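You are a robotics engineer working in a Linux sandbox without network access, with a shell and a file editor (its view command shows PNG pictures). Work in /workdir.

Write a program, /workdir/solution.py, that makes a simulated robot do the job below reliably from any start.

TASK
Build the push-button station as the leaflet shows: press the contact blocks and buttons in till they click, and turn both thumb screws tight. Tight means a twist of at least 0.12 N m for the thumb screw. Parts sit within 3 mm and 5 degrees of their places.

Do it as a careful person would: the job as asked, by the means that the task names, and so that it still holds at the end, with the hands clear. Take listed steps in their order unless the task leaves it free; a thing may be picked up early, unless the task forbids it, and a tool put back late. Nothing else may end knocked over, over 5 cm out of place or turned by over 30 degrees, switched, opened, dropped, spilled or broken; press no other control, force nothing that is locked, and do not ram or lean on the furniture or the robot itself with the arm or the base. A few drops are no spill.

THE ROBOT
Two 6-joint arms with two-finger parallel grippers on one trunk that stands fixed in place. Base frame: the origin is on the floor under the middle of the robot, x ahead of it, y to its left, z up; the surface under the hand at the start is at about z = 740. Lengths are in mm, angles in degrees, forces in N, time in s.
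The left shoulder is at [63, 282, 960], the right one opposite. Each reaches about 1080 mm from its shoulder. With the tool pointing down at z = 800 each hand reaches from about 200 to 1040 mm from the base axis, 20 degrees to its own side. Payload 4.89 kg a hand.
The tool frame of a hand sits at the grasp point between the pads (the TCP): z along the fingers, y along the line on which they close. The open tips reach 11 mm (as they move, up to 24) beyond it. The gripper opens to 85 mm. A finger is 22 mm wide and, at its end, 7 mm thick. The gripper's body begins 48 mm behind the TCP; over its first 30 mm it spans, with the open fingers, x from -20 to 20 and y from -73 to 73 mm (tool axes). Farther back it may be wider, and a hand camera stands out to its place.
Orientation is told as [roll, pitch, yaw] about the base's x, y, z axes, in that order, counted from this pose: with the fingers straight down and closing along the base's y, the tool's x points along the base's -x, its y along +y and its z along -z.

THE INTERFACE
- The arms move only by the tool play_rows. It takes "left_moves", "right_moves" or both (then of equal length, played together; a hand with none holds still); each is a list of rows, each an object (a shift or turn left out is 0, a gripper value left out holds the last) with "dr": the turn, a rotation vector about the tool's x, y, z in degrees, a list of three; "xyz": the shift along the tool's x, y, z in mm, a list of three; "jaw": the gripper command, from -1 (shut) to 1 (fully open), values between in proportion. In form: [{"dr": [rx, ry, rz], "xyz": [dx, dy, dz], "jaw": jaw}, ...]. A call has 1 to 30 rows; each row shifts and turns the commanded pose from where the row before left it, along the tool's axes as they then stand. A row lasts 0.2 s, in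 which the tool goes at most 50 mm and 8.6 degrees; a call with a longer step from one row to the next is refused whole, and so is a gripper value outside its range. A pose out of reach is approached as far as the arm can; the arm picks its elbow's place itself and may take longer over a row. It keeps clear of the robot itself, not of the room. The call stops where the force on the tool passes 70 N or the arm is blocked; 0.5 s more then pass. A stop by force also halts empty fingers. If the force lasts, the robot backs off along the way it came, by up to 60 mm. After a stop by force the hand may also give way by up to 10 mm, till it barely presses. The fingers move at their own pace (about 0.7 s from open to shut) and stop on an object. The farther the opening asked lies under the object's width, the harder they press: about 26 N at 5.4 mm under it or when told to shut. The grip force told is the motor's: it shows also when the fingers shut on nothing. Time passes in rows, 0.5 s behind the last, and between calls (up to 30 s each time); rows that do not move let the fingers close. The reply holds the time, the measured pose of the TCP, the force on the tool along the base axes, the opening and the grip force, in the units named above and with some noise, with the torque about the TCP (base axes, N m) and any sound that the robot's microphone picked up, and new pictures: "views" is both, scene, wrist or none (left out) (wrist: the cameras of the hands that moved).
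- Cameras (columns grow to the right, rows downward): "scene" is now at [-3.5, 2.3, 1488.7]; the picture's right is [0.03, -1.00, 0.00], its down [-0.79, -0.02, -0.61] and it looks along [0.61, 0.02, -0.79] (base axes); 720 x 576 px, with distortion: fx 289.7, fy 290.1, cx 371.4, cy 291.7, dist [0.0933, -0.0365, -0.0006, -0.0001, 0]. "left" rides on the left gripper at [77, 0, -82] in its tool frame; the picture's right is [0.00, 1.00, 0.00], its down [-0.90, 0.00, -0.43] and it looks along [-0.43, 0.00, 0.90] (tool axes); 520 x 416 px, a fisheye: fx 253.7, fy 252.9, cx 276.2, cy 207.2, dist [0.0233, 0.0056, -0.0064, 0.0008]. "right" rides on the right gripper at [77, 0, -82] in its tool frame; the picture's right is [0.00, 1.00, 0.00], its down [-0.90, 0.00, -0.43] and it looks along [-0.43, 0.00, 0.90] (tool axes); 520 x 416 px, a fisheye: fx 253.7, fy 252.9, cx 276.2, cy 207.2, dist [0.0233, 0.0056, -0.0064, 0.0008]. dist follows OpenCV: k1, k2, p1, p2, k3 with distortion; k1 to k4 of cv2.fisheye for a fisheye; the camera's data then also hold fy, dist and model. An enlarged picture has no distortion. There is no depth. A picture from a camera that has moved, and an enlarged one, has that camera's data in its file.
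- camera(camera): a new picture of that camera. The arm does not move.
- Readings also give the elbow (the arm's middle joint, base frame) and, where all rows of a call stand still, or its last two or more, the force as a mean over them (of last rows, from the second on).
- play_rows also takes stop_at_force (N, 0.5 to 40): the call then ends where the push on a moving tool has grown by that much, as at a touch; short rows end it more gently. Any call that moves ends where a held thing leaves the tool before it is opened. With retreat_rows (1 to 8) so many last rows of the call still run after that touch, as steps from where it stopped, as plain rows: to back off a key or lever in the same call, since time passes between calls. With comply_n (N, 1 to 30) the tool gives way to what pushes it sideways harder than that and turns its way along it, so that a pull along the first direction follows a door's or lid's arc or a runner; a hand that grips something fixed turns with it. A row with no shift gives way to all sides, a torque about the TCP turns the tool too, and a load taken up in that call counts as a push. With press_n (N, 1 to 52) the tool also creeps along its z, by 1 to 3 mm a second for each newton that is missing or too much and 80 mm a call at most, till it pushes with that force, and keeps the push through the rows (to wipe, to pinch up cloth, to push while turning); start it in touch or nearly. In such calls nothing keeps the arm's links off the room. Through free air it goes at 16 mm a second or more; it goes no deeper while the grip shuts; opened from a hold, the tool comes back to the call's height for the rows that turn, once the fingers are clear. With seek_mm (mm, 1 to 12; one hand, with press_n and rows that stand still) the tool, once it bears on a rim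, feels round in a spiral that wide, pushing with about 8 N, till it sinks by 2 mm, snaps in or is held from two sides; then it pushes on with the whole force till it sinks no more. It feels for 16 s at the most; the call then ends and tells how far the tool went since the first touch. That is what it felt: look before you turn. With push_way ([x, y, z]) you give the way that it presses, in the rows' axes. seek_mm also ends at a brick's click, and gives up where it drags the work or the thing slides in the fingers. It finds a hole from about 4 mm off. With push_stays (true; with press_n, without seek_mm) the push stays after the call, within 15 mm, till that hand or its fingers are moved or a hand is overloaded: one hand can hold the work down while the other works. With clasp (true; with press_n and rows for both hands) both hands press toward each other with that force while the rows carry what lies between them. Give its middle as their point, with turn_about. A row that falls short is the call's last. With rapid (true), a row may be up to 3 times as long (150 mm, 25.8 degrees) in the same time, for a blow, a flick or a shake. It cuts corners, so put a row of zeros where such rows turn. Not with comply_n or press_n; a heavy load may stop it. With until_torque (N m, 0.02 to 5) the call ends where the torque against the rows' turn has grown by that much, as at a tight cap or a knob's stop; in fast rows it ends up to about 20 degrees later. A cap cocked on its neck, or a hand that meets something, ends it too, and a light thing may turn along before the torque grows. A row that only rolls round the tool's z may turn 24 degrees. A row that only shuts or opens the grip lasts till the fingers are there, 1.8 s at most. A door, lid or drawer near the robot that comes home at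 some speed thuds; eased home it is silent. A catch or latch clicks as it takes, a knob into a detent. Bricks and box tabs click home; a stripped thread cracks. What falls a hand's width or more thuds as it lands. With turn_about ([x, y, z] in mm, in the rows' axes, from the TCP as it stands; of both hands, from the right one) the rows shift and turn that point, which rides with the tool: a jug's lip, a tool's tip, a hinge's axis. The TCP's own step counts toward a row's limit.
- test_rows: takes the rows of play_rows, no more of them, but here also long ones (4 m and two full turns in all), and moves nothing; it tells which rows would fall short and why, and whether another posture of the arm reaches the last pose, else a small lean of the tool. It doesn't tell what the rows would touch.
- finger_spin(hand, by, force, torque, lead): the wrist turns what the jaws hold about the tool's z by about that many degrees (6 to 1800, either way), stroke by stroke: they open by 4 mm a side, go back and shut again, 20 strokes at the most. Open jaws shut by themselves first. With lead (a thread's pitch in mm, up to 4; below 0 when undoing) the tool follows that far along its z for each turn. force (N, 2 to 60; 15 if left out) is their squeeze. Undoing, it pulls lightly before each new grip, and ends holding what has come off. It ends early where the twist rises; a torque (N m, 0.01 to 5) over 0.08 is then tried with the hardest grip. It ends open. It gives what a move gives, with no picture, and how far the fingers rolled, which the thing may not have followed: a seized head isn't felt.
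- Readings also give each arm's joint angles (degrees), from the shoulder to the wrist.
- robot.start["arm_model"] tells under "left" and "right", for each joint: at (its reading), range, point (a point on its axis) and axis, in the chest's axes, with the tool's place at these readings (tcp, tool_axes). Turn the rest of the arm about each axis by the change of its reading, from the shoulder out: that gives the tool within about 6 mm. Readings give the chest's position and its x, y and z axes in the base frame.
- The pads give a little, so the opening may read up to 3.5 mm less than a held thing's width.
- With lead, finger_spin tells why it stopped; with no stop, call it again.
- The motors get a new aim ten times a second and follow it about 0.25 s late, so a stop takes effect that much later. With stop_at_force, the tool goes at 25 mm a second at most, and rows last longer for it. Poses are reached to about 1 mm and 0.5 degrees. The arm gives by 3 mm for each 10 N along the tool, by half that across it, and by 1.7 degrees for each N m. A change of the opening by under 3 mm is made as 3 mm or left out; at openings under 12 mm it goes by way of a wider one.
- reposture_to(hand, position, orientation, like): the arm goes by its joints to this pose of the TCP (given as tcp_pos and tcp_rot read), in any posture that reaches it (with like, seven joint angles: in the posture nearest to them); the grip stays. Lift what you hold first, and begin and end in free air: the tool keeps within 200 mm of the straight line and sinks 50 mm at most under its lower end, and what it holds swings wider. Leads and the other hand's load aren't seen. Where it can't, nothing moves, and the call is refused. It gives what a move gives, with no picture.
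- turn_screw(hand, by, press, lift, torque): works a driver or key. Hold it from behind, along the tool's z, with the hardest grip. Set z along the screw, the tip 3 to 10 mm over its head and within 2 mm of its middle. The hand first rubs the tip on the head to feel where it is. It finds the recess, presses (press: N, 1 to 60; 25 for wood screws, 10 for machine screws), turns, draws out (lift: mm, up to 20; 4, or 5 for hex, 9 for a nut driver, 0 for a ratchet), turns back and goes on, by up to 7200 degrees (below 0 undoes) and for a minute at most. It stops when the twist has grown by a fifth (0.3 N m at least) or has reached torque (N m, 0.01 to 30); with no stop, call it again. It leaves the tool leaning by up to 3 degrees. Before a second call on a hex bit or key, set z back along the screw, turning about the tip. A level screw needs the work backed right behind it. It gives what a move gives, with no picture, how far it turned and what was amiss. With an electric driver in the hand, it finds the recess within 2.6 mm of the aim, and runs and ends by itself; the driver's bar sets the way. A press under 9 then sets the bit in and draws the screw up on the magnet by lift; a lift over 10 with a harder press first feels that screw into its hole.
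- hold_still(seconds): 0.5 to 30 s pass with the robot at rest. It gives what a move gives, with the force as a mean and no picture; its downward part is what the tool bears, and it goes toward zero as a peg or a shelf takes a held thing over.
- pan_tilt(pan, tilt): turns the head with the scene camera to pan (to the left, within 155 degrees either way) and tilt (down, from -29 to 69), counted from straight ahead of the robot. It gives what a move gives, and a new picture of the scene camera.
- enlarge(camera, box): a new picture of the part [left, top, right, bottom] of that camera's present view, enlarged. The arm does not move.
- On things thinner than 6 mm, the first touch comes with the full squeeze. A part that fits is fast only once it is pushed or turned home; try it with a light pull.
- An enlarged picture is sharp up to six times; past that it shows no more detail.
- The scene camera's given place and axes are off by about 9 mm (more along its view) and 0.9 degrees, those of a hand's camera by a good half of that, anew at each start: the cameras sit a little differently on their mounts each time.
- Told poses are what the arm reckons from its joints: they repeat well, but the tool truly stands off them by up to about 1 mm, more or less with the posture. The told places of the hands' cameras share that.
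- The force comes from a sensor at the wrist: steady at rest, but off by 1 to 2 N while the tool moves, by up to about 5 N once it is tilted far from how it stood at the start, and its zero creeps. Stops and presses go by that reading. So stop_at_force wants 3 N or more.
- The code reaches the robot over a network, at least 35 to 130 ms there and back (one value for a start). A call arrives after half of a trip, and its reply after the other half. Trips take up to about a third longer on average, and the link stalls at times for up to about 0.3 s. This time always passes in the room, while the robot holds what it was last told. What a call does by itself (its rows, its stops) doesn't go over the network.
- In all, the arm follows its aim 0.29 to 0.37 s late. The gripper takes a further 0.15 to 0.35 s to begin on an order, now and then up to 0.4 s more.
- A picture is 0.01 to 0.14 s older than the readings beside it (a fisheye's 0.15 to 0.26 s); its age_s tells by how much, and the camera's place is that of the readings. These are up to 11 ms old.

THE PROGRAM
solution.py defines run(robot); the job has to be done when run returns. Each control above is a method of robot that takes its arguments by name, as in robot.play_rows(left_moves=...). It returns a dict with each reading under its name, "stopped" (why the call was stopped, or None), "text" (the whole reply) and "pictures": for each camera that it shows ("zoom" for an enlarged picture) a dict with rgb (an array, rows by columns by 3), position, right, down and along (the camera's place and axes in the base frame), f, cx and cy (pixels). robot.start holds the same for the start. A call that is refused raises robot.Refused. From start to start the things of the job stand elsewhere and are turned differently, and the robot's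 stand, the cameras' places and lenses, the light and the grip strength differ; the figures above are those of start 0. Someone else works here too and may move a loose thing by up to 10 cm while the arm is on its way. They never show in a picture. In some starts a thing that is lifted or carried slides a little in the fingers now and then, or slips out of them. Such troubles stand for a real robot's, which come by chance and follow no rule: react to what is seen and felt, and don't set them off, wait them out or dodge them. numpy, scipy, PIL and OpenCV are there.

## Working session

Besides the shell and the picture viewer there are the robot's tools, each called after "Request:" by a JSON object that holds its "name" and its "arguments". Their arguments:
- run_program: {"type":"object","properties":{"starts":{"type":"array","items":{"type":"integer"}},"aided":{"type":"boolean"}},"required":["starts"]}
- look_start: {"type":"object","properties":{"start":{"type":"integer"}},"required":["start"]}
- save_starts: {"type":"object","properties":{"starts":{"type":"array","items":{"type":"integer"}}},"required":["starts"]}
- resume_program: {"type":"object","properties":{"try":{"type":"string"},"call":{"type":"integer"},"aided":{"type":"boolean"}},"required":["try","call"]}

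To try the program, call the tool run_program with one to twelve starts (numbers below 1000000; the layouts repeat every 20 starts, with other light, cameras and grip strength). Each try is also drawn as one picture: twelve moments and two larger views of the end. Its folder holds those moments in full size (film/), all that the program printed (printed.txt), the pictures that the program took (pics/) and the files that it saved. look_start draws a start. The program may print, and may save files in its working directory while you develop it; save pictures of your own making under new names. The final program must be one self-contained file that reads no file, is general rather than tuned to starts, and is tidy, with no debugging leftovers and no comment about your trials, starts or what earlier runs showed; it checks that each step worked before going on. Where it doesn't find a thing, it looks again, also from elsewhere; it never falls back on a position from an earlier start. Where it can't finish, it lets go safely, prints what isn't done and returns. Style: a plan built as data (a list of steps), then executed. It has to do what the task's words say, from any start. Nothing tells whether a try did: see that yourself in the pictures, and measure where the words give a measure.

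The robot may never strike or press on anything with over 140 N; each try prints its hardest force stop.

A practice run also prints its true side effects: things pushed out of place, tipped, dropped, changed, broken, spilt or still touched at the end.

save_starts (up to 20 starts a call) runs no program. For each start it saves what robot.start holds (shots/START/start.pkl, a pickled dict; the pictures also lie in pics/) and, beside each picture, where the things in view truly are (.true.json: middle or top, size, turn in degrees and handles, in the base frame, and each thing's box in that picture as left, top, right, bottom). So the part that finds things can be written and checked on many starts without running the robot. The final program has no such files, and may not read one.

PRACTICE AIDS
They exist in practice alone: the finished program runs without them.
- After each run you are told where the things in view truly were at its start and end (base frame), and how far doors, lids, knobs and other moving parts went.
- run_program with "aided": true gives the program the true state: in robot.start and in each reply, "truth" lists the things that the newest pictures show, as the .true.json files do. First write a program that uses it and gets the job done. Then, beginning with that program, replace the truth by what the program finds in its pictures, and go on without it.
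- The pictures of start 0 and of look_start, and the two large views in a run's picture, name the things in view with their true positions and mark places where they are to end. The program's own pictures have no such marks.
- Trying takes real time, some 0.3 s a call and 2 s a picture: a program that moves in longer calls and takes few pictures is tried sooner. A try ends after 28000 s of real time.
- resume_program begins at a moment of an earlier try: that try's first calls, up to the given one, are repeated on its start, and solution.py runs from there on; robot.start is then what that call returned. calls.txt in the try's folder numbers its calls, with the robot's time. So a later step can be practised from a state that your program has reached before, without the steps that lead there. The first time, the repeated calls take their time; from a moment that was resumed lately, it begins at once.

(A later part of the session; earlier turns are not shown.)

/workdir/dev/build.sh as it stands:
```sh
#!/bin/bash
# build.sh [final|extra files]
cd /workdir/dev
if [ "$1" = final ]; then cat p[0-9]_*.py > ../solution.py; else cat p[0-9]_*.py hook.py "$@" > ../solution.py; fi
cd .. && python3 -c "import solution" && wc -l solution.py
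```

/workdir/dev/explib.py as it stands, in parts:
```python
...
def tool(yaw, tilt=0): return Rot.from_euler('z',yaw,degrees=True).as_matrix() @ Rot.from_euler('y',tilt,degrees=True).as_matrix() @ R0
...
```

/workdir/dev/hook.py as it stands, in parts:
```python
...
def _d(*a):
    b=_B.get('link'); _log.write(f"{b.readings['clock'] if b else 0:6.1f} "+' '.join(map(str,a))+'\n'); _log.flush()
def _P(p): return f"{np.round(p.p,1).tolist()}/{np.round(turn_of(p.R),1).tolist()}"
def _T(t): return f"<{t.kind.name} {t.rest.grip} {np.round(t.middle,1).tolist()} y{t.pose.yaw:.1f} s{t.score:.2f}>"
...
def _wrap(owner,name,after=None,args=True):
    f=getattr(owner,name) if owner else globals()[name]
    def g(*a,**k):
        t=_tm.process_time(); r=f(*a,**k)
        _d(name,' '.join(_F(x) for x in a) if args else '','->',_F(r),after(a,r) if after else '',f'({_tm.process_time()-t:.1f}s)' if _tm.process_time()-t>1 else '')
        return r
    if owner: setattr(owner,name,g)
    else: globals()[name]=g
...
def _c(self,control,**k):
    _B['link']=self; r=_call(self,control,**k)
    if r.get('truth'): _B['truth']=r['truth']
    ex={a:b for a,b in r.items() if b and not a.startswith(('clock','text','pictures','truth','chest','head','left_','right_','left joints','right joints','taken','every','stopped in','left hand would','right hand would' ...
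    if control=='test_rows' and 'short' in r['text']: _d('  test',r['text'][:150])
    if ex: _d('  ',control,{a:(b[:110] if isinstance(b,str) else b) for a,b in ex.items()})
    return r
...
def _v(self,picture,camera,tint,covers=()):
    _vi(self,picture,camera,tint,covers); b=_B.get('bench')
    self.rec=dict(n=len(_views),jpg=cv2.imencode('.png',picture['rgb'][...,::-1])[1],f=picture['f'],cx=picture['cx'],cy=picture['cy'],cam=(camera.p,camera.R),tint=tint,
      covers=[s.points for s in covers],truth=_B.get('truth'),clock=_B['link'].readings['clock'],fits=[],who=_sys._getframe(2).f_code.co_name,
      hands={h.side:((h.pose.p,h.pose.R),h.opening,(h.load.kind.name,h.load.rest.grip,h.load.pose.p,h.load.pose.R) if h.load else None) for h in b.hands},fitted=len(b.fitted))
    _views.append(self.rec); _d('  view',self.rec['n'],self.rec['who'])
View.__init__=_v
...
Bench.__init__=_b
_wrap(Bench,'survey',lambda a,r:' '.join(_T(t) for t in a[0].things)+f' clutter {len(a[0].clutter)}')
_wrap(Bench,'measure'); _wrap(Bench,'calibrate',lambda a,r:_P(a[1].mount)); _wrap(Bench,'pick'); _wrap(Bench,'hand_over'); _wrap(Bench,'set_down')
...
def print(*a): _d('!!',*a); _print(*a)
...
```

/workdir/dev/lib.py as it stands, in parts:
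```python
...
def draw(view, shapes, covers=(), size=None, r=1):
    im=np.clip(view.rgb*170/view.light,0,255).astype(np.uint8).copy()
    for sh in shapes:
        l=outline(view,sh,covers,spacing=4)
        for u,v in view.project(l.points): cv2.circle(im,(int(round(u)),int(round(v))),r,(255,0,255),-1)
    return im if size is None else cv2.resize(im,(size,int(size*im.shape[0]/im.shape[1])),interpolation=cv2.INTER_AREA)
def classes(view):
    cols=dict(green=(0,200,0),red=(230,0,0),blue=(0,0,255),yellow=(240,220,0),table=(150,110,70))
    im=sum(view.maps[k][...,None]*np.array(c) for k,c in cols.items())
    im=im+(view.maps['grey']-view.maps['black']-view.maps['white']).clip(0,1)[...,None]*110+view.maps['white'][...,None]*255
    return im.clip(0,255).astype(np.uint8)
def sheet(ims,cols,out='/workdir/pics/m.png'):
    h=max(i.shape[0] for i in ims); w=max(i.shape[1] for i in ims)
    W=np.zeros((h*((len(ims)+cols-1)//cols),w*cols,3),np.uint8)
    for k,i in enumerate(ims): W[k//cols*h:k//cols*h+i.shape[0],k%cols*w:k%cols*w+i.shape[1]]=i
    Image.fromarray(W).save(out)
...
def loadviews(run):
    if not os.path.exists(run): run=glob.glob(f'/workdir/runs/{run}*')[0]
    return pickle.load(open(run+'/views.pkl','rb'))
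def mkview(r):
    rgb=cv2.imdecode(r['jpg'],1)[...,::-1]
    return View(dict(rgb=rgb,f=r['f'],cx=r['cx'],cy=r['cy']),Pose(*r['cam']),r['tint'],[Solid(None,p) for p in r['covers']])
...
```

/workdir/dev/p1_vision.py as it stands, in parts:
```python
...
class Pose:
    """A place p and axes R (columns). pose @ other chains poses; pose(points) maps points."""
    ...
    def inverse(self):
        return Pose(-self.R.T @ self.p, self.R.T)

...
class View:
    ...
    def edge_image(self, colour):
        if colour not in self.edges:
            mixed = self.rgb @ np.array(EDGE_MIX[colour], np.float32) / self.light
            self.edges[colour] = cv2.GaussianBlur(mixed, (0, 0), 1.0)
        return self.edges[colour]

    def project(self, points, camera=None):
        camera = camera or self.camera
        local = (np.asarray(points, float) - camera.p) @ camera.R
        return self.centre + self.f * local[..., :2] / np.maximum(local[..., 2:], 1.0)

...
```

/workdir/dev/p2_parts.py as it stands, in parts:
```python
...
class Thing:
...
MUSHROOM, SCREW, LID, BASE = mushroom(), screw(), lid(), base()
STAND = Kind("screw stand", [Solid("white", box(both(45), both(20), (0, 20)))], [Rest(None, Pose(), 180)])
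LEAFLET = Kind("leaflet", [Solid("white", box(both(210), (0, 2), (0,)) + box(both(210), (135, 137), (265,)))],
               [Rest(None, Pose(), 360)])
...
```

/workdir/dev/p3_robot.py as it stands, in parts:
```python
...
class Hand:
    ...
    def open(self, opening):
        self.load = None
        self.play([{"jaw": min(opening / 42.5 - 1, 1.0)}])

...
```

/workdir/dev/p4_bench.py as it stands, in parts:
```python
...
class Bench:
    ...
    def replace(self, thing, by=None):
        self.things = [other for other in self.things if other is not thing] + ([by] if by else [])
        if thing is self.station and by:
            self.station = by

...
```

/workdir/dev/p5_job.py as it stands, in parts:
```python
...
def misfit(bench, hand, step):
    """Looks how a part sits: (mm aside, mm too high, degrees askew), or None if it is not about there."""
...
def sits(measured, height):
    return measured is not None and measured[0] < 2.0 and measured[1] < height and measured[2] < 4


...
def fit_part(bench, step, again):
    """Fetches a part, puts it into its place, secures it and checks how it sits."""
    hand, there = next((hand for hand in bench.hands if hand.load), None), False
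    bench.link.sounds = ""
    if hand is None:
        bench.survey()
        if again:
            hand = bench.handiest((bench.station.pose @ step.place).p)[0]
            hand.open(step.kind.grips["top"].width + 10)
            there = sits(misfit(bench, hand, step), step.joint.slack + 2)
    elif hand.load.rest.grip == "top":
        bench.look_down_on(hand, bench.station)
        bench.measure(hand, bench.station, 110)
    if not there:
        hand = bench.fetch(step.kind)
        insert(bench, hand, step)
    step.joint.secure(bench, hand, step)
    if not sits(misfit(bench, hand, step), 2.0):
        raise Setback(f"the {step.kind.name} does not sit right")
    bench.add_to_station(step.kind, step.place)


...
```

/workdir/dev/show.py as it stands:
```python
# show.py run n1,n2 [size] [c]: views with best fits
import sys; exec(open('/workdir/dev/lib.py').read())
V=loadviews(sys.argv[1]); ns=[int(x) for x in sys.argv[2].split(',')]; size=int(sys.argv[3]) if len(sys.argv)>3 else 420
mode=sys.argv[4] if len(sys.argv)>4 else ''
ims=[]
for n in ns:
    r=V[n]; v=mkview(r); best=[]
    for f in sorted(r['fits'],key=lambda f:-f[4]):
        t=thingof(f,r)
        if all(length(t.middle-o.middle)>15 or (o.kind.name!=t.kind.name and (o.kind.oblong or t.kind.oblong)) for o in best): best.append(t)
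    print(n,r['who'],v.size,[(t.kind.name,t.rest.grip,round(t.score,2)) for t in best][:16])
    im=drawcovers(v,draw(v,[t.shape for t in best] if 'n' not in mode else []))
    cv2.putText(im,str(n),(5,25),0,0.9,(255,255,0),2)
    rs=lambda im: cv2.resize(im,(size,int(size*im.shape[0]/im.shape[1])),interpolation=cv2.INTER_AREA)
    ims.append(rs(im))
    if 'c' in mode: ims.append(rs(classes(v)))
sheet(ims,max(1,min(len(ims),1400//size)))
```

```bash
cd /workdir && cut -c1-230 runs/017_start0/dbg.txt
```

```text
   6.5   view 0 survey
   6.5 survey  -> None <leaflet None [898.7, -1.1, 872.5] y-90.2 s0.85> <lid top [728.8, -13.6, 753.0] y63.3 s0.66> <green block side [393.7, 142.4, 747.0] y95.2 s0.87> <green block side [400.4, 68.8, 747.0] y75.7 s0.83> <green bu
  13.4   view 1 calibrate
  17.6   view 2 calibrate
  24.9   view 3 calibrate
  24.9 calibrate  left <station top [572.4, 60.2, 751.0] y99.0 s0.95> -> <station top [568.1, 51.8, 751.0] y98.1 s0.00> [75.0, -0.8, -90.8]/[-20.2, -19.8, 88.5] (3.5s)
  34.5   view 4 calibrate
  39.9   view 5 calibrate
  46.7   view 6 calibrate
  46.7 calibrate  right <lid top [728.8, -13.6, 753.0] y63.3 s0.66> -> <lid top [723.1, -23.6, 753.0] y62.6 s0.00> [78.0, -0.9, -76.3]/[-19.2, -20.1, 88.3] (2.3s)
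  46.7 correct  -> None [3.4, 2.0, -2.8]/[-0.1, 0.3, 0.6] 
  46.7 carry_out  finding the parts -> True  (8.7s)
  51.7   view 7 survey
  51.7 survey  -> None <lid top [723.1, -23.6, 753.0] y62.6 s0.00> <leaflet None [892.8, -16.8, 872.5] y-91.0 s0.84> <green block side [390.8, 136.2, 747.0] y94.6 s0.88> <green block side [396.6, 62.5, 747.0] y75.3 s0.83> <green b
  51.7 carry_out  setting the base within reach -> True  (2.0s)
  51.7   view 8 survey
  51.7 survey  -> None <lid top [723.1, -23.6, 753.0] y62.6 s0.00> <leaflet None [892.8, -16.8, 872.5] y-91.0 s0.84> <green block side [390.8, 136.2, 747.0] y94.6 s0.88> <green block side [396.6, 62.5, 747.0] y75.3 s0.83> <green b
  58.3   view 9 measure
  58.3 measure  left <green block side [396.6, 62.5, 747.0] y75.3 s0.83> -> [<green block side [396.4, 62.3, 747.0] y75.4 s0.95> ]  
  62.1   view 10 pick
  67.9 feel left [397.0, 65.6, 766.4]/[110.3, -142.2, -0.0] -> 1.02 [-0.6 -0.5  0.6] 
  69.8 take left <green block side [396.1, 62.0, 747.0] y75.6 s0.90> -> None 31.9 [12.0, 0.0, 20.2]/[0.0, -89.8, 0.0] 
  71.5 pick  left <green block side [396.6, 62.5, 747.0] y75.3 s0.83> -> None  
  77.3   view 11 look_at_load
  77.3 check_load left  -> None [11.3, 0.4, 21.0]/[0.1, -90.5, 0.3] s0.68 
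  85.5 feel right [479.0, -181.1, 836.2]/[0.4, 166.3, 67.4] -> 0.75 [ 0.3 -0.2 -0.6] 
  86.8 take right <green block top [479.3, -161.2, 815.7] y-90.4 s0.00> -> None 14.1 [0.3, 0.0, 37.1]/[-127.2, 127.2, -0.1] 
  94.1 hand_over  left -> right  
  96.8   view 12 look_at_place
  96.8 check_load right  -> None [0.2, 0.3, 38.2]/[126.0, -125.9, -2.8] s0.79 
  96.8 sight_station  right  -> [569.3, 51.3, 739.4]/[0.0, 0.0, 98.2] s0.84 
 101.1    play_rows {'stopped': 'stopped in row 3 (right hand): the force on the tool changed by as much as was asked; the commanded pose now l'}
 101.1 feel right [576.8, -11.5, 779.5]/[-12.8, 177.0, 0.2] 5 -> 5.56 [-0.   0.1  5.6] 
 108.0    play_rows {'stopped': 'stopped in row 2 (right hand): it sank and bears again, or is held from two sides; the commanded pose is now t', 'the right tool went since the first touch': [-5.0, -3.1, 0.3]}
 108.0 press right 7 -> None [572.  -14.1 783.4] 
 108.0 insert  right first green contact block -> None  
 110.7    play_rows {'heard': 'snap'}
 110.7 press right 19 None -> None [572.8 -14.1 781.6] 
 116.2   view 13 look_at_place
 116.2 sight_station  right  -> [565.6, 48.6, 739.6]/[0.0, 0.0, 97.7] s0.72 
 116.2 misfit  right first green contact block -> [0.23 1.73 0.44]  
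 116.2 carry_out  first green contact block -> True  (2.0s)
 120.5 carry_out  taking the hands away -> True  
 120.5 !! The station is built.
```

```bash
cd /workdir && python3 dev/show.py 017 10,11,12,13 680
```

```text
10 pick [520 520] [('green block', 'side', 0.9)]
11 look_at_load [520 520] [('green block', 'side', 0.68)]
12 look_at_place [520 520] [('station', 'top', 0.84), ('green block', 'top', 0.79)]
13 look_at_place [520 520] [('green block', 'top', 0.94), ('station', 'top', 0.72)]
```

View /workdir/pics/m.png

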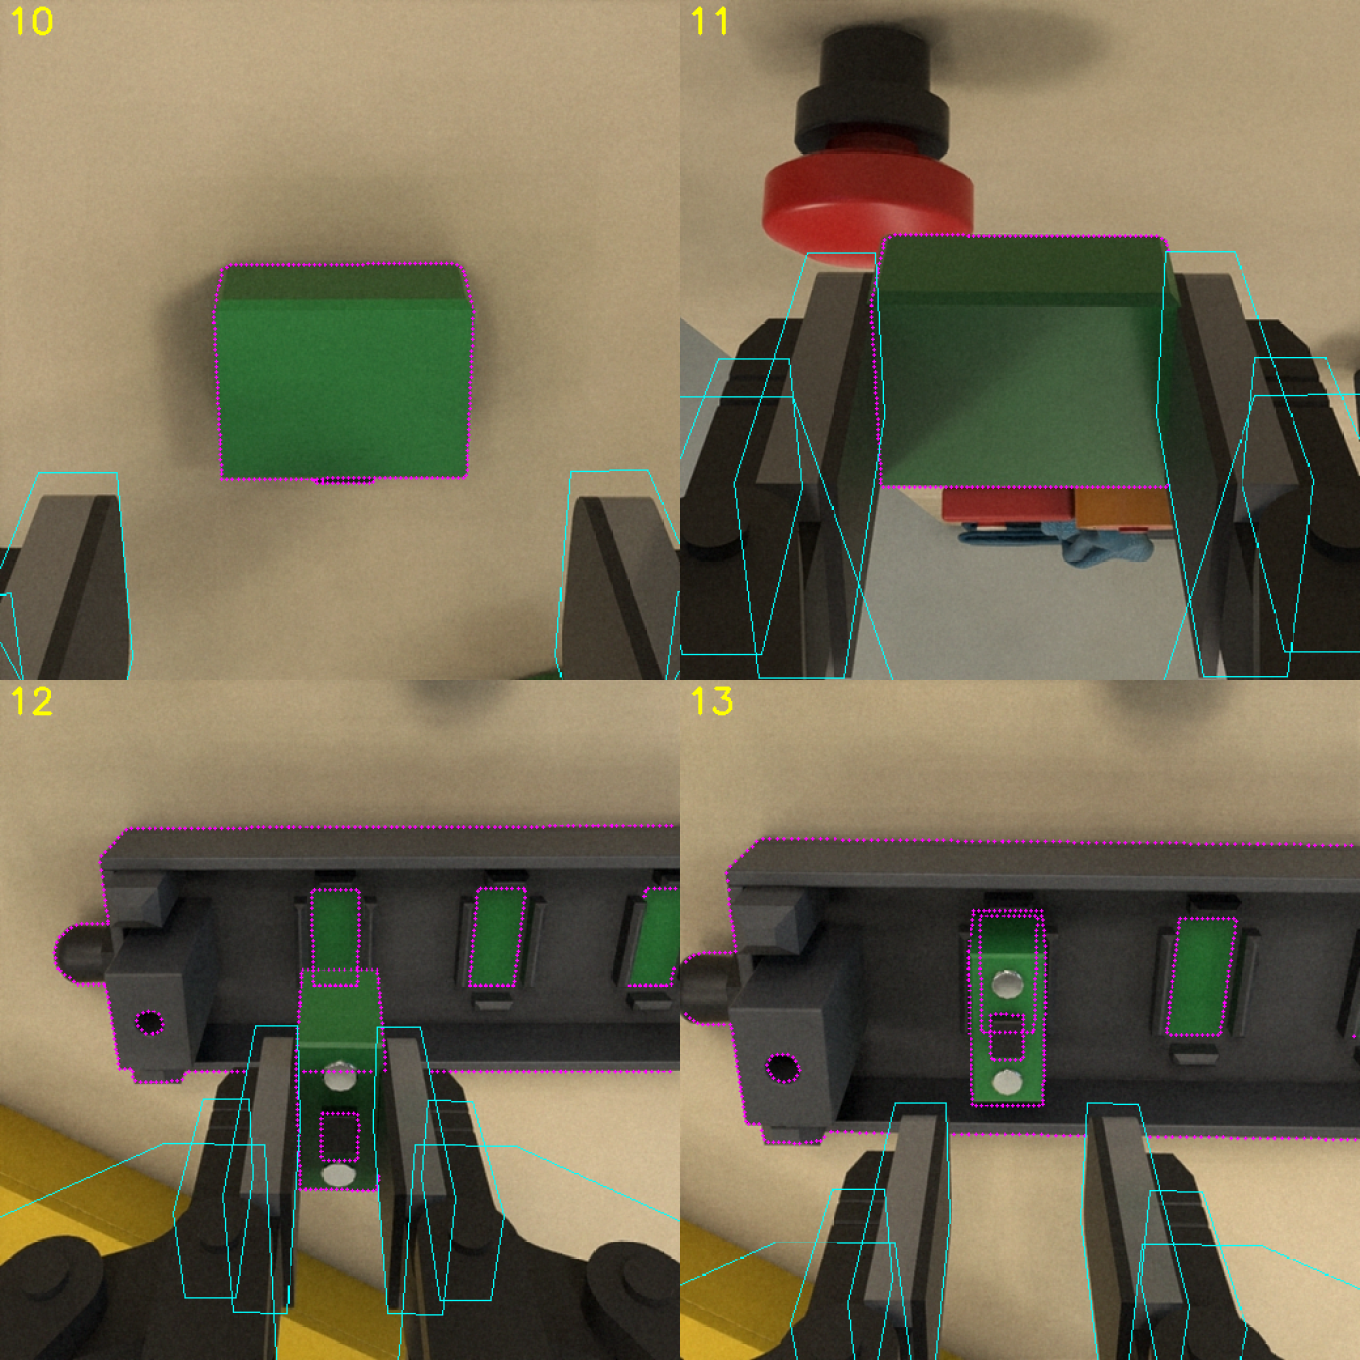

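```bash
cd /workdir && python3 - <<'EOF'
s=open('dev/p5_job.py').read()
s=s.replace("if not sits(misfit(bench, hand, step), 2.0):","if not sits(misfit(bench, hand, step), 3.0):")
open('dev/p5_job.py','w').write(s)
s=open('dev/hook.py').read()
s=s.replace("""_wrap(Bench,'survey',lambda a,r:' '.join(_T(t) for t in a[0].things)+f' clutter {len(a[0].clutter)}')""",
"""_seen=[]
def _news(b):
    new=[t for t in b.things if not any(t is o for o in _seen)]; _seen[:]=b.things
    miss=(Counter([STAND,LEAFLET])+b.loose)-Counter(t.kind for t in b.things)
    return (' '.join(_T(t) for t in new) if len(new)<5 else f'{len(new)} new, min score {min(t.score for t in new):.2f} odd '+' '.join(_T(t) for t in new if t.rest is not t.kind.rests[0]))+f' clutter {len(b.clutter)} '+('MISSING '+str([k.name for k in miss.elements()]) if miss else '')
_wrap(Bench,'survey',lambda a,r:_news(a[0]))""")
s=s.replace("b[:110] if isinstance(b,str)","b.split('; the commanded')[0].replace('the force on the tool changed by as much as was asked','touch')[-90:] if isinstance(b,str)")
s=s.replace("""_d('  view',self.rec['n'],self.rec['who'])""","""_B['v']=self.rec['n']""")
s=s.replace("""{b.readings['clock'] if b else 0:6.1f} ""","""{b.readings['clock'] if b else 0:.0f} v{_B.get('v','')} """)
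open('dev/hook.py','w').write(s)
EOF
echo "ATTEMPTS=3" > dev/x_att.py; dev/build.sh x_att.py
```

```text
1489 solution.py
```

Request:
{"name": "run_program", "arguments": {"starts": [0], "aided": true}}

```text
start 0: the program ran to its end; ended at 532 s after 322 calls; force stops 0; side effects: none; picture: runs/018_start0/film.png
truly, at the start (base frame, mm): station base middle [569.0, 43.0, 762.0], turned 98.0 degrees; station lid middle [722.0, -23.0, 753.0], turned 63.0 degrees; contact block middle [398.0, 67.0, 747.0], turned 76.0 degrees; push button middle [483.0, 2.0, 756.0], turned 165.0 degrees; contact block middle [390.0, 140.0, 747.0], turned 94.0 degrees; push button middle [593.0, -217.0, 756.0], turned -136.0 degrees; contact block middle [532.0, 277.0, 747.0], turned -151.0 degrees; push button middle [699.0, -268.0, 756.0], turned 133.0 degrees; contact block middle [444.0, 257.0, 747.0], turned 6.0 degrees; mushroom button middle [450.0, -248.0, 762.0], turned -17.0 degrees; thumb screw middle [769.0, 222.0, 759.0], turned 100.0 degrees; thumb screw middle [777.0, 173.0, 759.0], turned 100.0 degrees; screw stand middle [773.0, 198.0, 750.0], turned -80.0 degrees; stick box middle [440.0, -525.0, 754.0], turned -90.0 degrees
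truly, at the end (base frame, mm): station base middle [565.0, 45.0, 762.0], turned 98.0 degrees; station lid middle [564.0, 53.0, 775.0], turned 98.0 degrees; contact block middle [573.0, -9.0, 758.0], turned -82.0 degrees; push button middle [483.0, 2.0, 756.0], turned 165.0 degrees; contact block middle [567.0, 32.0, 758.0], turned 98.0 degrees; push button middle [593.0, -217.0, 756.0], turned -136.0 degrees; contact block middle [561.0, 74.0, 758.0], turned 97.0 degrees; push button middle [699.0, -268.0, 756.0], turned 133.0 degrees; contact block middle [555.0, 115.0, 758.0], turned 99.0 degrees; mushroom button middle [450.0, -248.0, 762.0], turned -17.0 degrees; thumb screw middle [769.0, 222.0, 759.0], turned 100.0 degrees; thumb screw middle [500.0, -59.0, 749.0], turned -37.0 degrees
first green contact block: the green block slipped out of the left hand
second green contact block: the green block slipped out of the left hand
lid: the lid has been moved
first thumb screw: the thumb screw did not go in
first thumb screw: the thumb screw did not go in
first thumb screw: the thumb screw sits too askew in the fingers
Not done: first thumb screw, second thumb screw, green button, blue button, white button, mushroom button
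```

```bash
cd /workdir; sed -n '9,400p' runs/018_start0/dbg.txt | cut -c1-200 | grep -v " pick \| hand_over\| insert "
```

```text
65 v9 measure  left <green block side [396.5, 62.5, 747.0] y76.5 s0.85> -> [<green block side [396.6, 62.1, 747.0] y75.5 s0.95> ]  
76 v10 feel left [397.0, 65.6, 766.4]/[110.3, -142.3, -0.0] -> 0.60 [-0.2 -0.2  0.5] 
78 v10 take left <green block side [396.1, 62.0, 747.0] y75.6 s0.90> -> None 31.9 [12.2, 0.0, 20.0]/[-0.0, -90.1, -0.0] 
82 v10    play_rows {'stopped': 'stopped in row 8 (left hand): the held thing left the tool'}
82 v10 !! first green contact block: the green block slipped out of the left hand
87 v11 survey  -> None <green block side [408.3, -21.6, 747.0] y66.4 s0.84> clutter 148  
94 v12 sight_station  right  -> [569.5, 51.3, 739.2]/[0.0, 0.0, 98.2] s0.85 
94 v12 misfit  right first green contact block -> None  
96 v13 measure  right <green block side [408.3, -21.6, 747.0] y66.4 s0.84> -> [<green block side [410.1, -22.8, 747.0] y65.4 s0.95> ]  
105 v14 feel right [411.2, -19.2, 766.4]/[97.1, -151.6, -0.0] -> 1.13 [-0.4 -0.  -1.1] 
107 v14 take right <green block side [409.6, -22.6, 747.0] y65.3 s0.93> -> None 31.9 [12.3, 0.0, 18.3]/[-0.0, -90.0, -0.0] 
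112 v15 check_load right  -> None [11.0, 0.3, 19.9]/[0.0, -89.7, -0.1] s0.73 
120 v15 feel left [479.6, -137.5, 835.3]/[-0.0, 165.9, -69.3] -> 0.65 [0.4 0.1 0.5] 
121 v15 take left <green block top [479.7, -157.8, 815.2] y90.1 s0.00> -> None 14.1 [0.4, 0.0, 37.7]/[127.2, 127.2, 0.2] 
131 v16 check_load left  -> None [0.7, 0.1, 38.7]/[-126.3, -126.4, 2.1] s0.81 
131 v16 sight_station  left  -> [568.4, 52.0, 740.3]/[0.0, 0.0, 98.1] s0.77 
135 v16    play_rows {'stopped': 'stopped in row 4 (left hand): touch'}
135 v16 feel left [576.8, -10.5, 781.0]/[-12.7, 177.7, 0.1] 5 -> 4.61 [0.1 0.4 4.6] 
138 v16    play_rows {'heard': 'snap'}
138 v16 press left 19 None -> None [577.3 -10.4 782.1] 
143 v17 sight_station  left  -> [568.7, 52.2, 740.1]/[0.0, 0.0, 98.1] s0.67 
143 v17 misfit  left first green contact block -> [0.36 0.30 0.19]  
143 v17 carry_out  first green contact block -> True  (4.2s)
148 v18 survey  -> None <station top [568.7, 52.2, 751.0] y98.1 s0.00> clutter 144  
154 v19 measure  left <green block side [390.7, 136.2, 747.0] y94.8 s0.88> -> [<green block side [390.0, 135.4, 747.0] y93.6 s0.95> ]  
164 v20 feel left [389.7, 139.0, 766.4]/[131.2, -123.3, 0.0] -> 0.61 [-0.  -0.6 -0.2] 
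166 v20 take left <green block side [390.0, 135.2, 747.0] y93.6 s0.83> -> None 31.9 [12.1, 0.0, 19.3]/[0.0, -89.8, 0.0] 
173 v20    play_rows {'stopped': 'stopped in row 22 (left hand): the held thing left the tool'}
173 v20 !! second green contact block: the green block slipped out of the left hand
178 v21 survey  -> None <green block side [427.5, -94.3, 747.0] y55.3 s0.80> clutter 152  
184 v22 sight_station  left  -> [568.3, 51.9, 740.1]/[0.0, 0.0, 98.2] s0.81 
184 v22 misfit  left second green contact block -> None  
193 v23 measure  right <green block side [427.5, -94.3, 747.0] y55.3 s0.80> -> [<green block side [429.7, -95.4, 747.0] y54.5 s0.95> ]  
202 v24 feel right [431.4, -92.6, 766.4]/[82.4, -160.0, -0.0] -> 1.04 [ 0.4 -0.1 -1. ] 
204 v24 take right <green block side [429.3, -95.7, 747.0] y54.5 s0.92> -> None 31.9 [12.7, 0.0, 18.6]/[-0.0, -90.0, -0.0] 
209 v25 check_load right  -> None [11.4, 0.3, 20.3]/[0.0, -90.0, 0.2] s0.71 
217 v25 feel left [479.4, -137.7, 834.3]/[0.0, -166.3, 68.9] -> 0.57 [-0.2  0.4  0.3] 
219 v25 take left <green block top [479.4, -157.9, 814.1] y90.0 s0.00> -> None 14.1 [0.1, 0.0, 37.8]/[-127.1, -127.1, 0.4] 
228 v26 check_load left  -> None [0.8, 0.1, 38.3]/[-125.9, -126.0, 3.0] s0.82 
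228 v26 sight_station  left  -> [568.2, 51.9, 740.1]/[0.0, 0.0, 98.2] s0.77 
232 v26    play_rows {'stopped': 'stopped in row 3 (left hand): touch'}
232 v26 feel left [570.3, 30.9, 780.5]/[-12.7, 176.9, 0.2] 5 -> 4.94 [-0.2  0.   4.9] 
240 v26    play_rows {'stopped': 'stopped in row 2 (left hand): it sank and bears again, or is held from two sides', 'the left tool went since the first touch': [-5.2, 0.6, -1.7]}
240 v26 press left 7 -> None [564.8  31.3 783.7] 
243 v26    play_rows {'heard': 'snap'}
243 v26 press left 19 None -> None [565.6  31.4 782. ] 
249 v27 sight_station  left  -> [563.8, 52.2, 740.0]/[0.0, 0.0, 98.2] s0.66 
249 v27 misfit  left second green contact block -> [0.42 1.77 0.40]  
249 v27 carry_out  second green contact block -> True  (3.8s)
253 v28 survey  -> None <station top [563.8, 52.2, 751.0] y98.2 s0.00> clutter 152  
259 v29 measure  left <green block side [531.1, 276.1, 747.0] y28.4 s0.69> -> [<green block side [537.4, 279.6, 747.0] y-151.6 s0.99> ]  
267 v30 feel left [534.2, 278.1, 766.4]/[44.2, -174.5, -0.0] -> 1.31 [-0.4  0.2  1.2] 
269 v30 take left <green block side [537.5, 279.9, 747.0] y-151.6 s0.85> -> None 31.9 [-12.6, 0.0, 19.8]/[127.1, -0.0, 127.5] 
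274 v31 check_load left  -> None [-14.3, 0.3, 21.7]/[-124.6, -0.2, -129.8] s0.87 
284 v31 feel right [479.0, -181.0, 832.5]/[0.1, 164.9, 71.8] -> 0.55 [ 0.5 -0.2  0.2] 
286 v31 take right <green block top [479.1, -160.1, 813.0] y-90.1 s0.00> -> None 14.1 [0.5, 0.0, 37.7]/[-127.3, 127.3, -0.1] 
296 v32 check_load right  -> None [-0.3, 0.0, 38.4]/[126.9, -126.8, -1.1] s0.80 
296 v32 sight_station  right  -> [564.4, 51.3, 739.3]/[0.0, 0.0, 98.3] s0.85 
302 v32    play_rows {'stopped': 'stopped in row 4 (right hand): touch'}
302 v32 feel right [560.5, 71.9, 779.7]/[-12.9, 178.6, 0.2] 5 -> 3.77 [-0.1  0.6  3.7] 
305 v32    play_rows {'heard': 'snap'}
305 v32 press right 19 None -> None [560.4  72.3 782.2] 
310 v33 sight_station  right  -> [564.4, 51.5, 739.1]/[0.0, 0.0, 98.2] s0.75 
310 v33 misfit  right third green contact block -> [0.34 0.27 0.14]  
310 v33 carry_out  third green contact block -> True  (2.0s)
315 v34 survey  -> None <station top [564.4, 51.5, 751.0] y98.2 s0.00> clutter 152  
320 v35 measure  left <red block side [439.2, 257.3, 747.0] y7.0 s0.78> -> [<red block side [438.4, 256.4, 747.0] y5.8 s0.95> ]  
327 v36 feel left [441.5, 256.6, 766.4]/[8.9, -179.8, -0.0] -> 0.64 [ 0.6  0.3 -0.1] 
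329 v36 take left <red block side [437.8, 256.3, 747.0] y5.7 s0.92> -> None 31.9 [13.2, 0.0, 19.3]/[-0.0, -90.0, -0.0] 
335 v37 check_load left  -> None [11.7, -0.1, 19.6]/[0.0, -89.3, 0.2] s0.48 
343 v37 feel right [479.4, -182.4, 834.8]/[0.2, 165.5, 70.5] -> 0.43 [ 0.2 -0.1 -0.4] 
344 v37 take right <red block top [479.5, -161.8, 815.0] y-90.2 s0.00> -> None 14.1 [0.1, 0.0, 37.1]/[-127.2, 127.2, -0.2] 
354 v38 check_load right  -> None [-0.5, 0.1, 38.7]/[126.2, -126.3, -2.4] s0.71 
354 v38 sight_station  right  -> [564.5, 51.9, 739.7]/[0.0, 0.0, 98.2] s0.82 
361 v38    play_rows {'stopped': 'stopped in row 3 (right hand): touch'}
361 v38 feel right [553.6, 113.9, 780.4]/[-12.7, 177.5, 0.3] 5 -> 5.05 [-0.1 -0.2  5. ] 
369 v38    play_rows {'stopped': 'stopped in row 2 (right hand): it sank and bears again, or is held from two sides', 'the right tool went since the first touch': [1.5, 0.3, 0.3]}
369 v38 press right 7 -> None [554.7 114.2 783.9] 
372 v38    play_rows {'heard': 'snap'}
372 v38 press right 19 None -> None [555.5 114.  781.9] 
378 v39 sight_station  right  -> [566.1, 51.5, 739.5]/[0.0, 0.0, 97.9] s0.72 
378 v39 misfit  right red contact block -> [0.30 0.46 0.24]  
378 v39 carry_out  red contact block -> True  (2.1s)
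383 v40 survey  -> None <station top [566.1, 51.5, 751.0] y97.9 s0.00> clutter 152  
388 v41 measure  right <lid top [723.1, -23.6, 753.0] y62.5 s0.00> -> [<lid top [723.5, -24.4, 753.0] y62.6 s0.73> ]  
392 v42 !! lid: the lid has been moved
398 v43 survey  -> None <lid top [727.6, -120.4, 753.0] y62.8 s0.63> clutter 152  (1.3s)
405 v44 misfit  left lid -> None  
415 v45 measure  right <lid top [727.6, -120.4, 753.0] y62.8 s0.63> -> [<lid top [727.8, -120.6, 753.0] y62.9 s0.74> ]  
423 v46 feel right [728.3, -120.3, 767.4]/[93.7, -153.7, -0.0] -> 0.63 [ 0.1  0.3 -0.6] 
425 v46 take right <lid top [728.3, -120.3, 753.0] y62.8 s0.73> -> None 58.1 [0.2, 0.0, 26.8]/[0.0, 179.8, 0.0] 
431 v47 check_load right  -> None [-0.2, -0.2, 27.0]/[-0.0, -180.0, -0.0] s0.52 
431 v47 sight_station  right  -> [565.8, 51.1, 740.0]/[0.0, 0.0, 98.2] s0.64 
439 v47    play_rows {'stopped': 'stopped in row 8 (right hand): touch'}
439 v47 feel right [565.6, 50.9, 787.0]/[-136.0, 117.9, 0.0] 5 -> 5.67 [0.1 0.1 5.7] 
442 v47 press right 8 -> None [565.6  51.2 788.4] 
446 v48 misfit  right lid -> [0.60 -0.08 0.89]  
446 v48 carry_out  lid -> True  (4.9s)
450 v49 survey  -> None <station top [565.8, 51.1, 775.0] y98.2 s0.00> clutter 144  
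456 v50 measure  left <thumb screw top [779.3, 172.5, 767.0] y0.0 s0.96> -> [<thumb screw top [777.1, 173.4, 767.0] y0.0 s0.95> ]  
463 v51 feel left [777.2, 172.9, 788.2]/[23.5, 178.5, 0.0] -> 0.81 [-0.2  0.5  0.6] 
464 v51 take left <thumb screw top [777.2, 172.9, 767.0] y75.0 s0.92> -> None 18.0 [-0.5, 0.0, 44.7]/[127.1, 127.1, 0.3] 
470 v52 check_load left  -> None [-2.0, -0.0, 37.9]/[119.4, 119.4, 15.6] s0.58 
470 v52 sight_station  left  -> [566.0, 51.9, 740.2]/[0.0, 0.0, 97.9] s0.69 
476 v52    play_rows {'stopped': 'stopped in row 4 (left hand): touch'}
476 v52 feel left [586.2, -53.9, 807.4]/[-52.8, -157.2, -6.9] 5 -> 18.31 [ 1.9 -1.6 18.1] 
487 v52    play_rows {'stopped': 'stopped in row 2 (left hand): it sank and bears again, or is held from two sides', 'the left tool went since the first touch': [0.0, -0.6, -6.2]}
487 v52 press left 7 -> None [588.1 -56.2 818.2] 
487 v52 !! first thumb screw: the thumb screw did not go in
490 v53 measure  left <station top [566.0, 51.9, 775.0] y97.9 s0.00> 110 -> [<station top [564.9, 52.8, 775.0] y97.6 s0.56> ]  (1.3s)
494 v54 check_load left  -> None [-2.4, -0.1, 27.9]/[114.5, 114.5, 23.5] s0.64 
494 v54 sight_station  left  -> [565.4, 52.7, 740.4]/[0.0, 0.0, 97.6] s0.69 
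500 v54    play_rows {'stopped': 'stopped in row 3 (left hand): touch'}
500 v54 feel left [586.0, -53.7, 797.0]/[-50.5, -149.4, -10.4] 5 -> 17.38 [ 1.4 -0.1 17.3] 
509 v54    play_rows {'the left tool went since the first touch': [-10.3, 2.0, 0.1]}
509 v54 press left 7 -> None [577.  -51.9 814.2] 
509 v54 !! first thumb screw: the thumb screw did not go in
513 v55 measure  left <station top [565.4, 52.7, 775.0] y97.6 s0.00> 110 -> [<station top [563.7, 53.5, 775.0] y97.5 s0.57> ]  (1.0s)
517 v56 check_load left  -> None [-0.2, -0.0, 18.3]/[108.2, 108.2, 32.7] s0.41 
517 v56 sight_station  left  -> [564.6, 53.2, 740.3]/[0.0, 0.0, 97.6] s0.83 
524 v56    play_rows {'stopped': 'stopped in row 14 (left hand): touch'}
524 v56 feel left [494.0, -68.0, 752.4]/[-142.8, -71.0, -43.1] 5 -> 13.89 [-0.3  1.1 13.8] 
528 v56 set_down  left -> <thumb screw top [499.7, -59.0, 773.8] y-37.3 s0.00>  
528 v56 !! first thumb screw: the thumb screw sits too askew in the fingers
528 v56 carry_out  first thumb screw -> False  (4.5s)
532 v56 carry_out  taking the hands away -> True  
532 v56 !! Not done: first thumb screw, second thumb screw, green button, blue button, white button, mushroom button
```

```bash
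cd /workdir && python3 dev/show.py 018 47,48,51,52,54,56 460
```

```text
47 look_at_place [520 520] [('station', 'top', 0.64), ('lid', 'top', 0.52)]
48 look_at_place [520 520] [('lid', 'top', 0.61)]
51 pick [520 520] [('thumb screw', 'top', 0.92)]
52 look_at_place [520 520] [('station', 'top', 0.69), ('thumb screw', 'top', 0.58)]
54 look_at_place [520 520] [('station', 'top', 0.69), ('thumb screw', 'top', 0.64)]
56 look_at_place [520 520] [('station', 'top', 0.83), ('thumb screw', 'top', 0.41)]
```

View /workdir/pics/m.png

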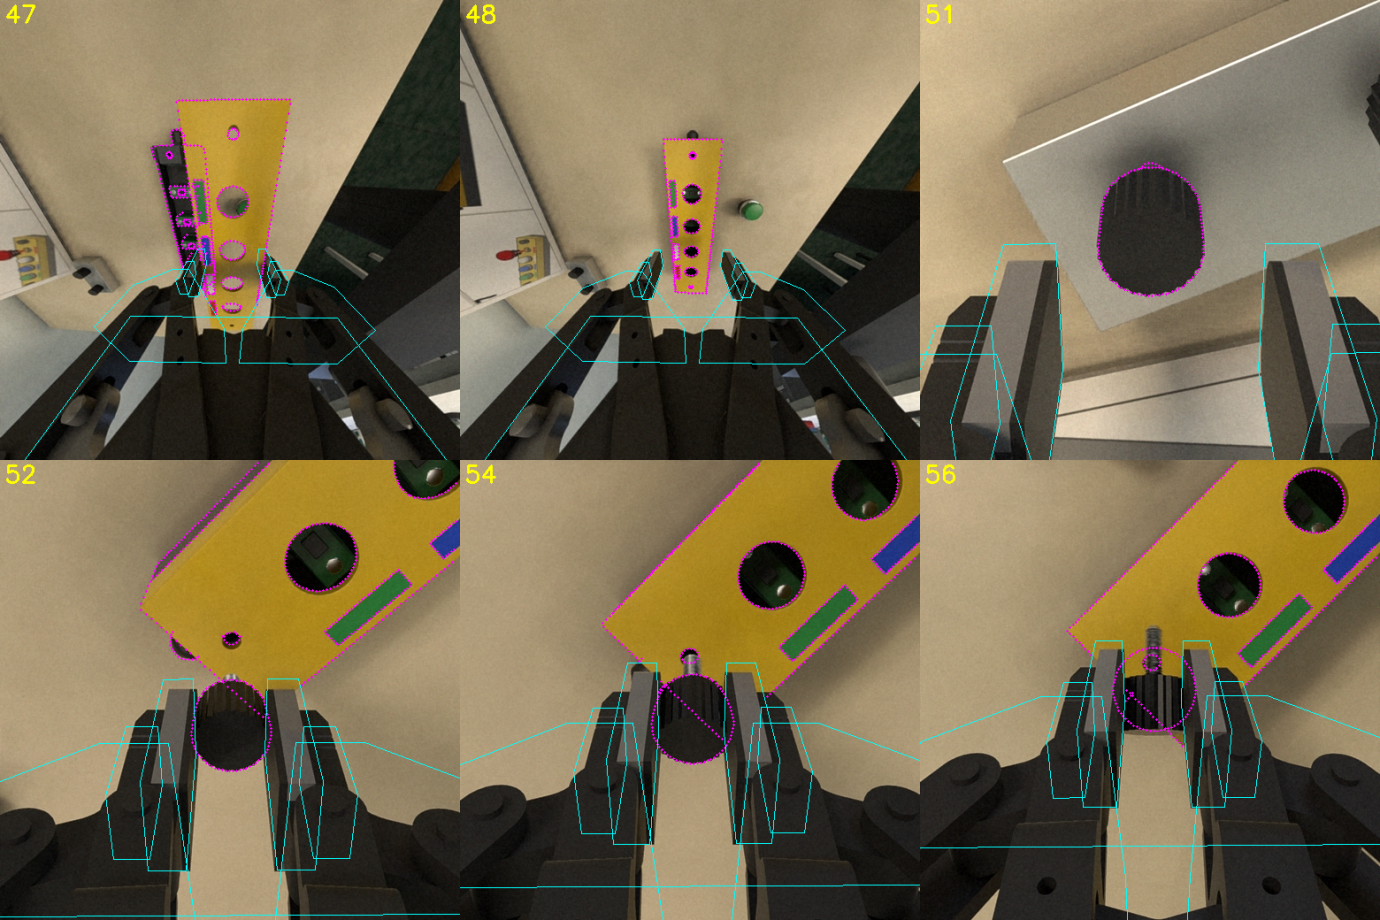

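```bash
cd /workdir && cat > /tmp/a.py <<'EOF'
exec(open('/workdir/dev/lib.py').read())
V=loadviews('018')
for n in (51,52,54):
    r=V[n]; tool=Pose(*r['hands']['left'][0])
    print(n,[t for t in r['truth'] if 'screw' in str(t)][:3])
    for f in r['fits']:
        if f[0]=='thumb screw':
            p=tool.inverse()@Pose(f[2],f[3]); print(np.round(p.p,1),np.round(p.R[:,2],2),round(f[4],2), 'mid',np.round(Pose(f[2],f[3])((0,0,15)),1))
r=V[52]; v=mkview(r); tool=Pose(*r['hands']['left'][0]); l=r['hands']['left'][2]
t=Thing(SCREW,tool@Pose(l[2],l[3]))
c=v.project(t.middle).astype(int); sl=(slice(c[1]-90,c[1]+90),slice(c[0]-90,c[0]+90))
ims=[draw(v,[]),draw(v,[t.shape],r=0),classes(v),np.dstack([np.clip(128+v.edge_image('black')*200,0,255).astype(np.uint8)]*3)]
sheet([cv2.resize(i[sl],(340,340),interpolation=cv2.INTER_CUBIC) for i in ims],4)
EOF
python3 /tmp/a.py
```

```text
51 [{'name': 'thumb screw', 'centre': [769.0, 222.0, 759.0], 'size': [18.0, 18.0, 30.0], 'yaw': 100.0, 'tilt': 0, 'foot_top_z': [744.0, 774.0]}, {'name': 'thumb screw', 'centre': [777.0, 173.0, 759.0], 'size': [18.0, 18.0, 30.0], 'yaw': 100.0, 'tilt': 0, 'foot_top_z': [744.0, 774.0]}, {'name': 'screw stand', 'centre': [773.0, 198.0, 750.0], 'size': [90.0, 40.0, 20.0], 'yaw': -80.0, 'tilt': 0, 'foot_top_z': [740.0, 760.0]}]
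[-0.4 -1.6 72.1] [-0.01  0.   -1.  ] 0.92 mid [777.2 172.9 759. ]
52 [{'name': 'thumb screw', 'centre': [769.0, 222.0, 759.0], 'size': [18.0, 18.0, 30.0], 'yaw': 100.0, 'tilt': 0, 'foot_top_z': [744.0, 774.0]}, {'name': 'thumb screw', 'centre': [580.0, -50.0, 829.0], 'size': [18.0, 18.0, 30.0], 'yaw': 77.0, 'tilt': 0, 'foot_top_z': [814.0, 844.0]}, {'name': 'screw stand', 'centre': [773.0, 198.0, 750.0], 'size': [90.0, 40.0, 20.0], 'yaw': -80.0, 'tilt': 0, 'foot_top_z': [740.0, 760.0]}]
[-1.5  0.1 45.6] [ 0.02 -0.   -1.  ] 0.53 mid [580.7 -50.4 828.1]
[ 1.3 -0.  41. ] [ 0.06  0.   -1.  ] 0.52 mid [577.9 -48.6 832.8]
[-2.  -0.  37.9] [ 0.26  0.   -0.97] 0.58 mid [578.2 -48.7 835.4]
54 [{'name': 'thumb screw', 'centre': [769.0, 222.0, 759.0], 'size': [18.0, 18.0, 30.0], 'yaw': 100.0, 'tilt': 0, 'foot_top_z': [744.0, 774.0]}, {'name': 'thumb screw', 'centre': [579.0, -48.0, 828.0], 'size': [18.0, 18.0, 30.0], 'yaw': 68.0, 'tilt': 28, 'foot_top_z': [809.0, 846.0]}, {'name': 'screw stand', 'centre': [773.0, 198.0, 750.0], 'size': [90.0, 40.0, 20.0], 'yaw': -80.0, 'tilt': 0, 'foot_top_z': [740.0, 760.0]}]
[-2.5  0.  37.7] [ 0.25  0.   -0.97] 0.33 mid [580.  -48.7 829.1]
[-2.4 -0.1 27.9] [ 0.39  0.   -0.92] 0.64 mid [580.  -48.9 838.4]
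[ 9.2 -0.2 31.6] [-0.26  0.   -0.96] 0.57 mid [578.  -47.5 835.9]
```

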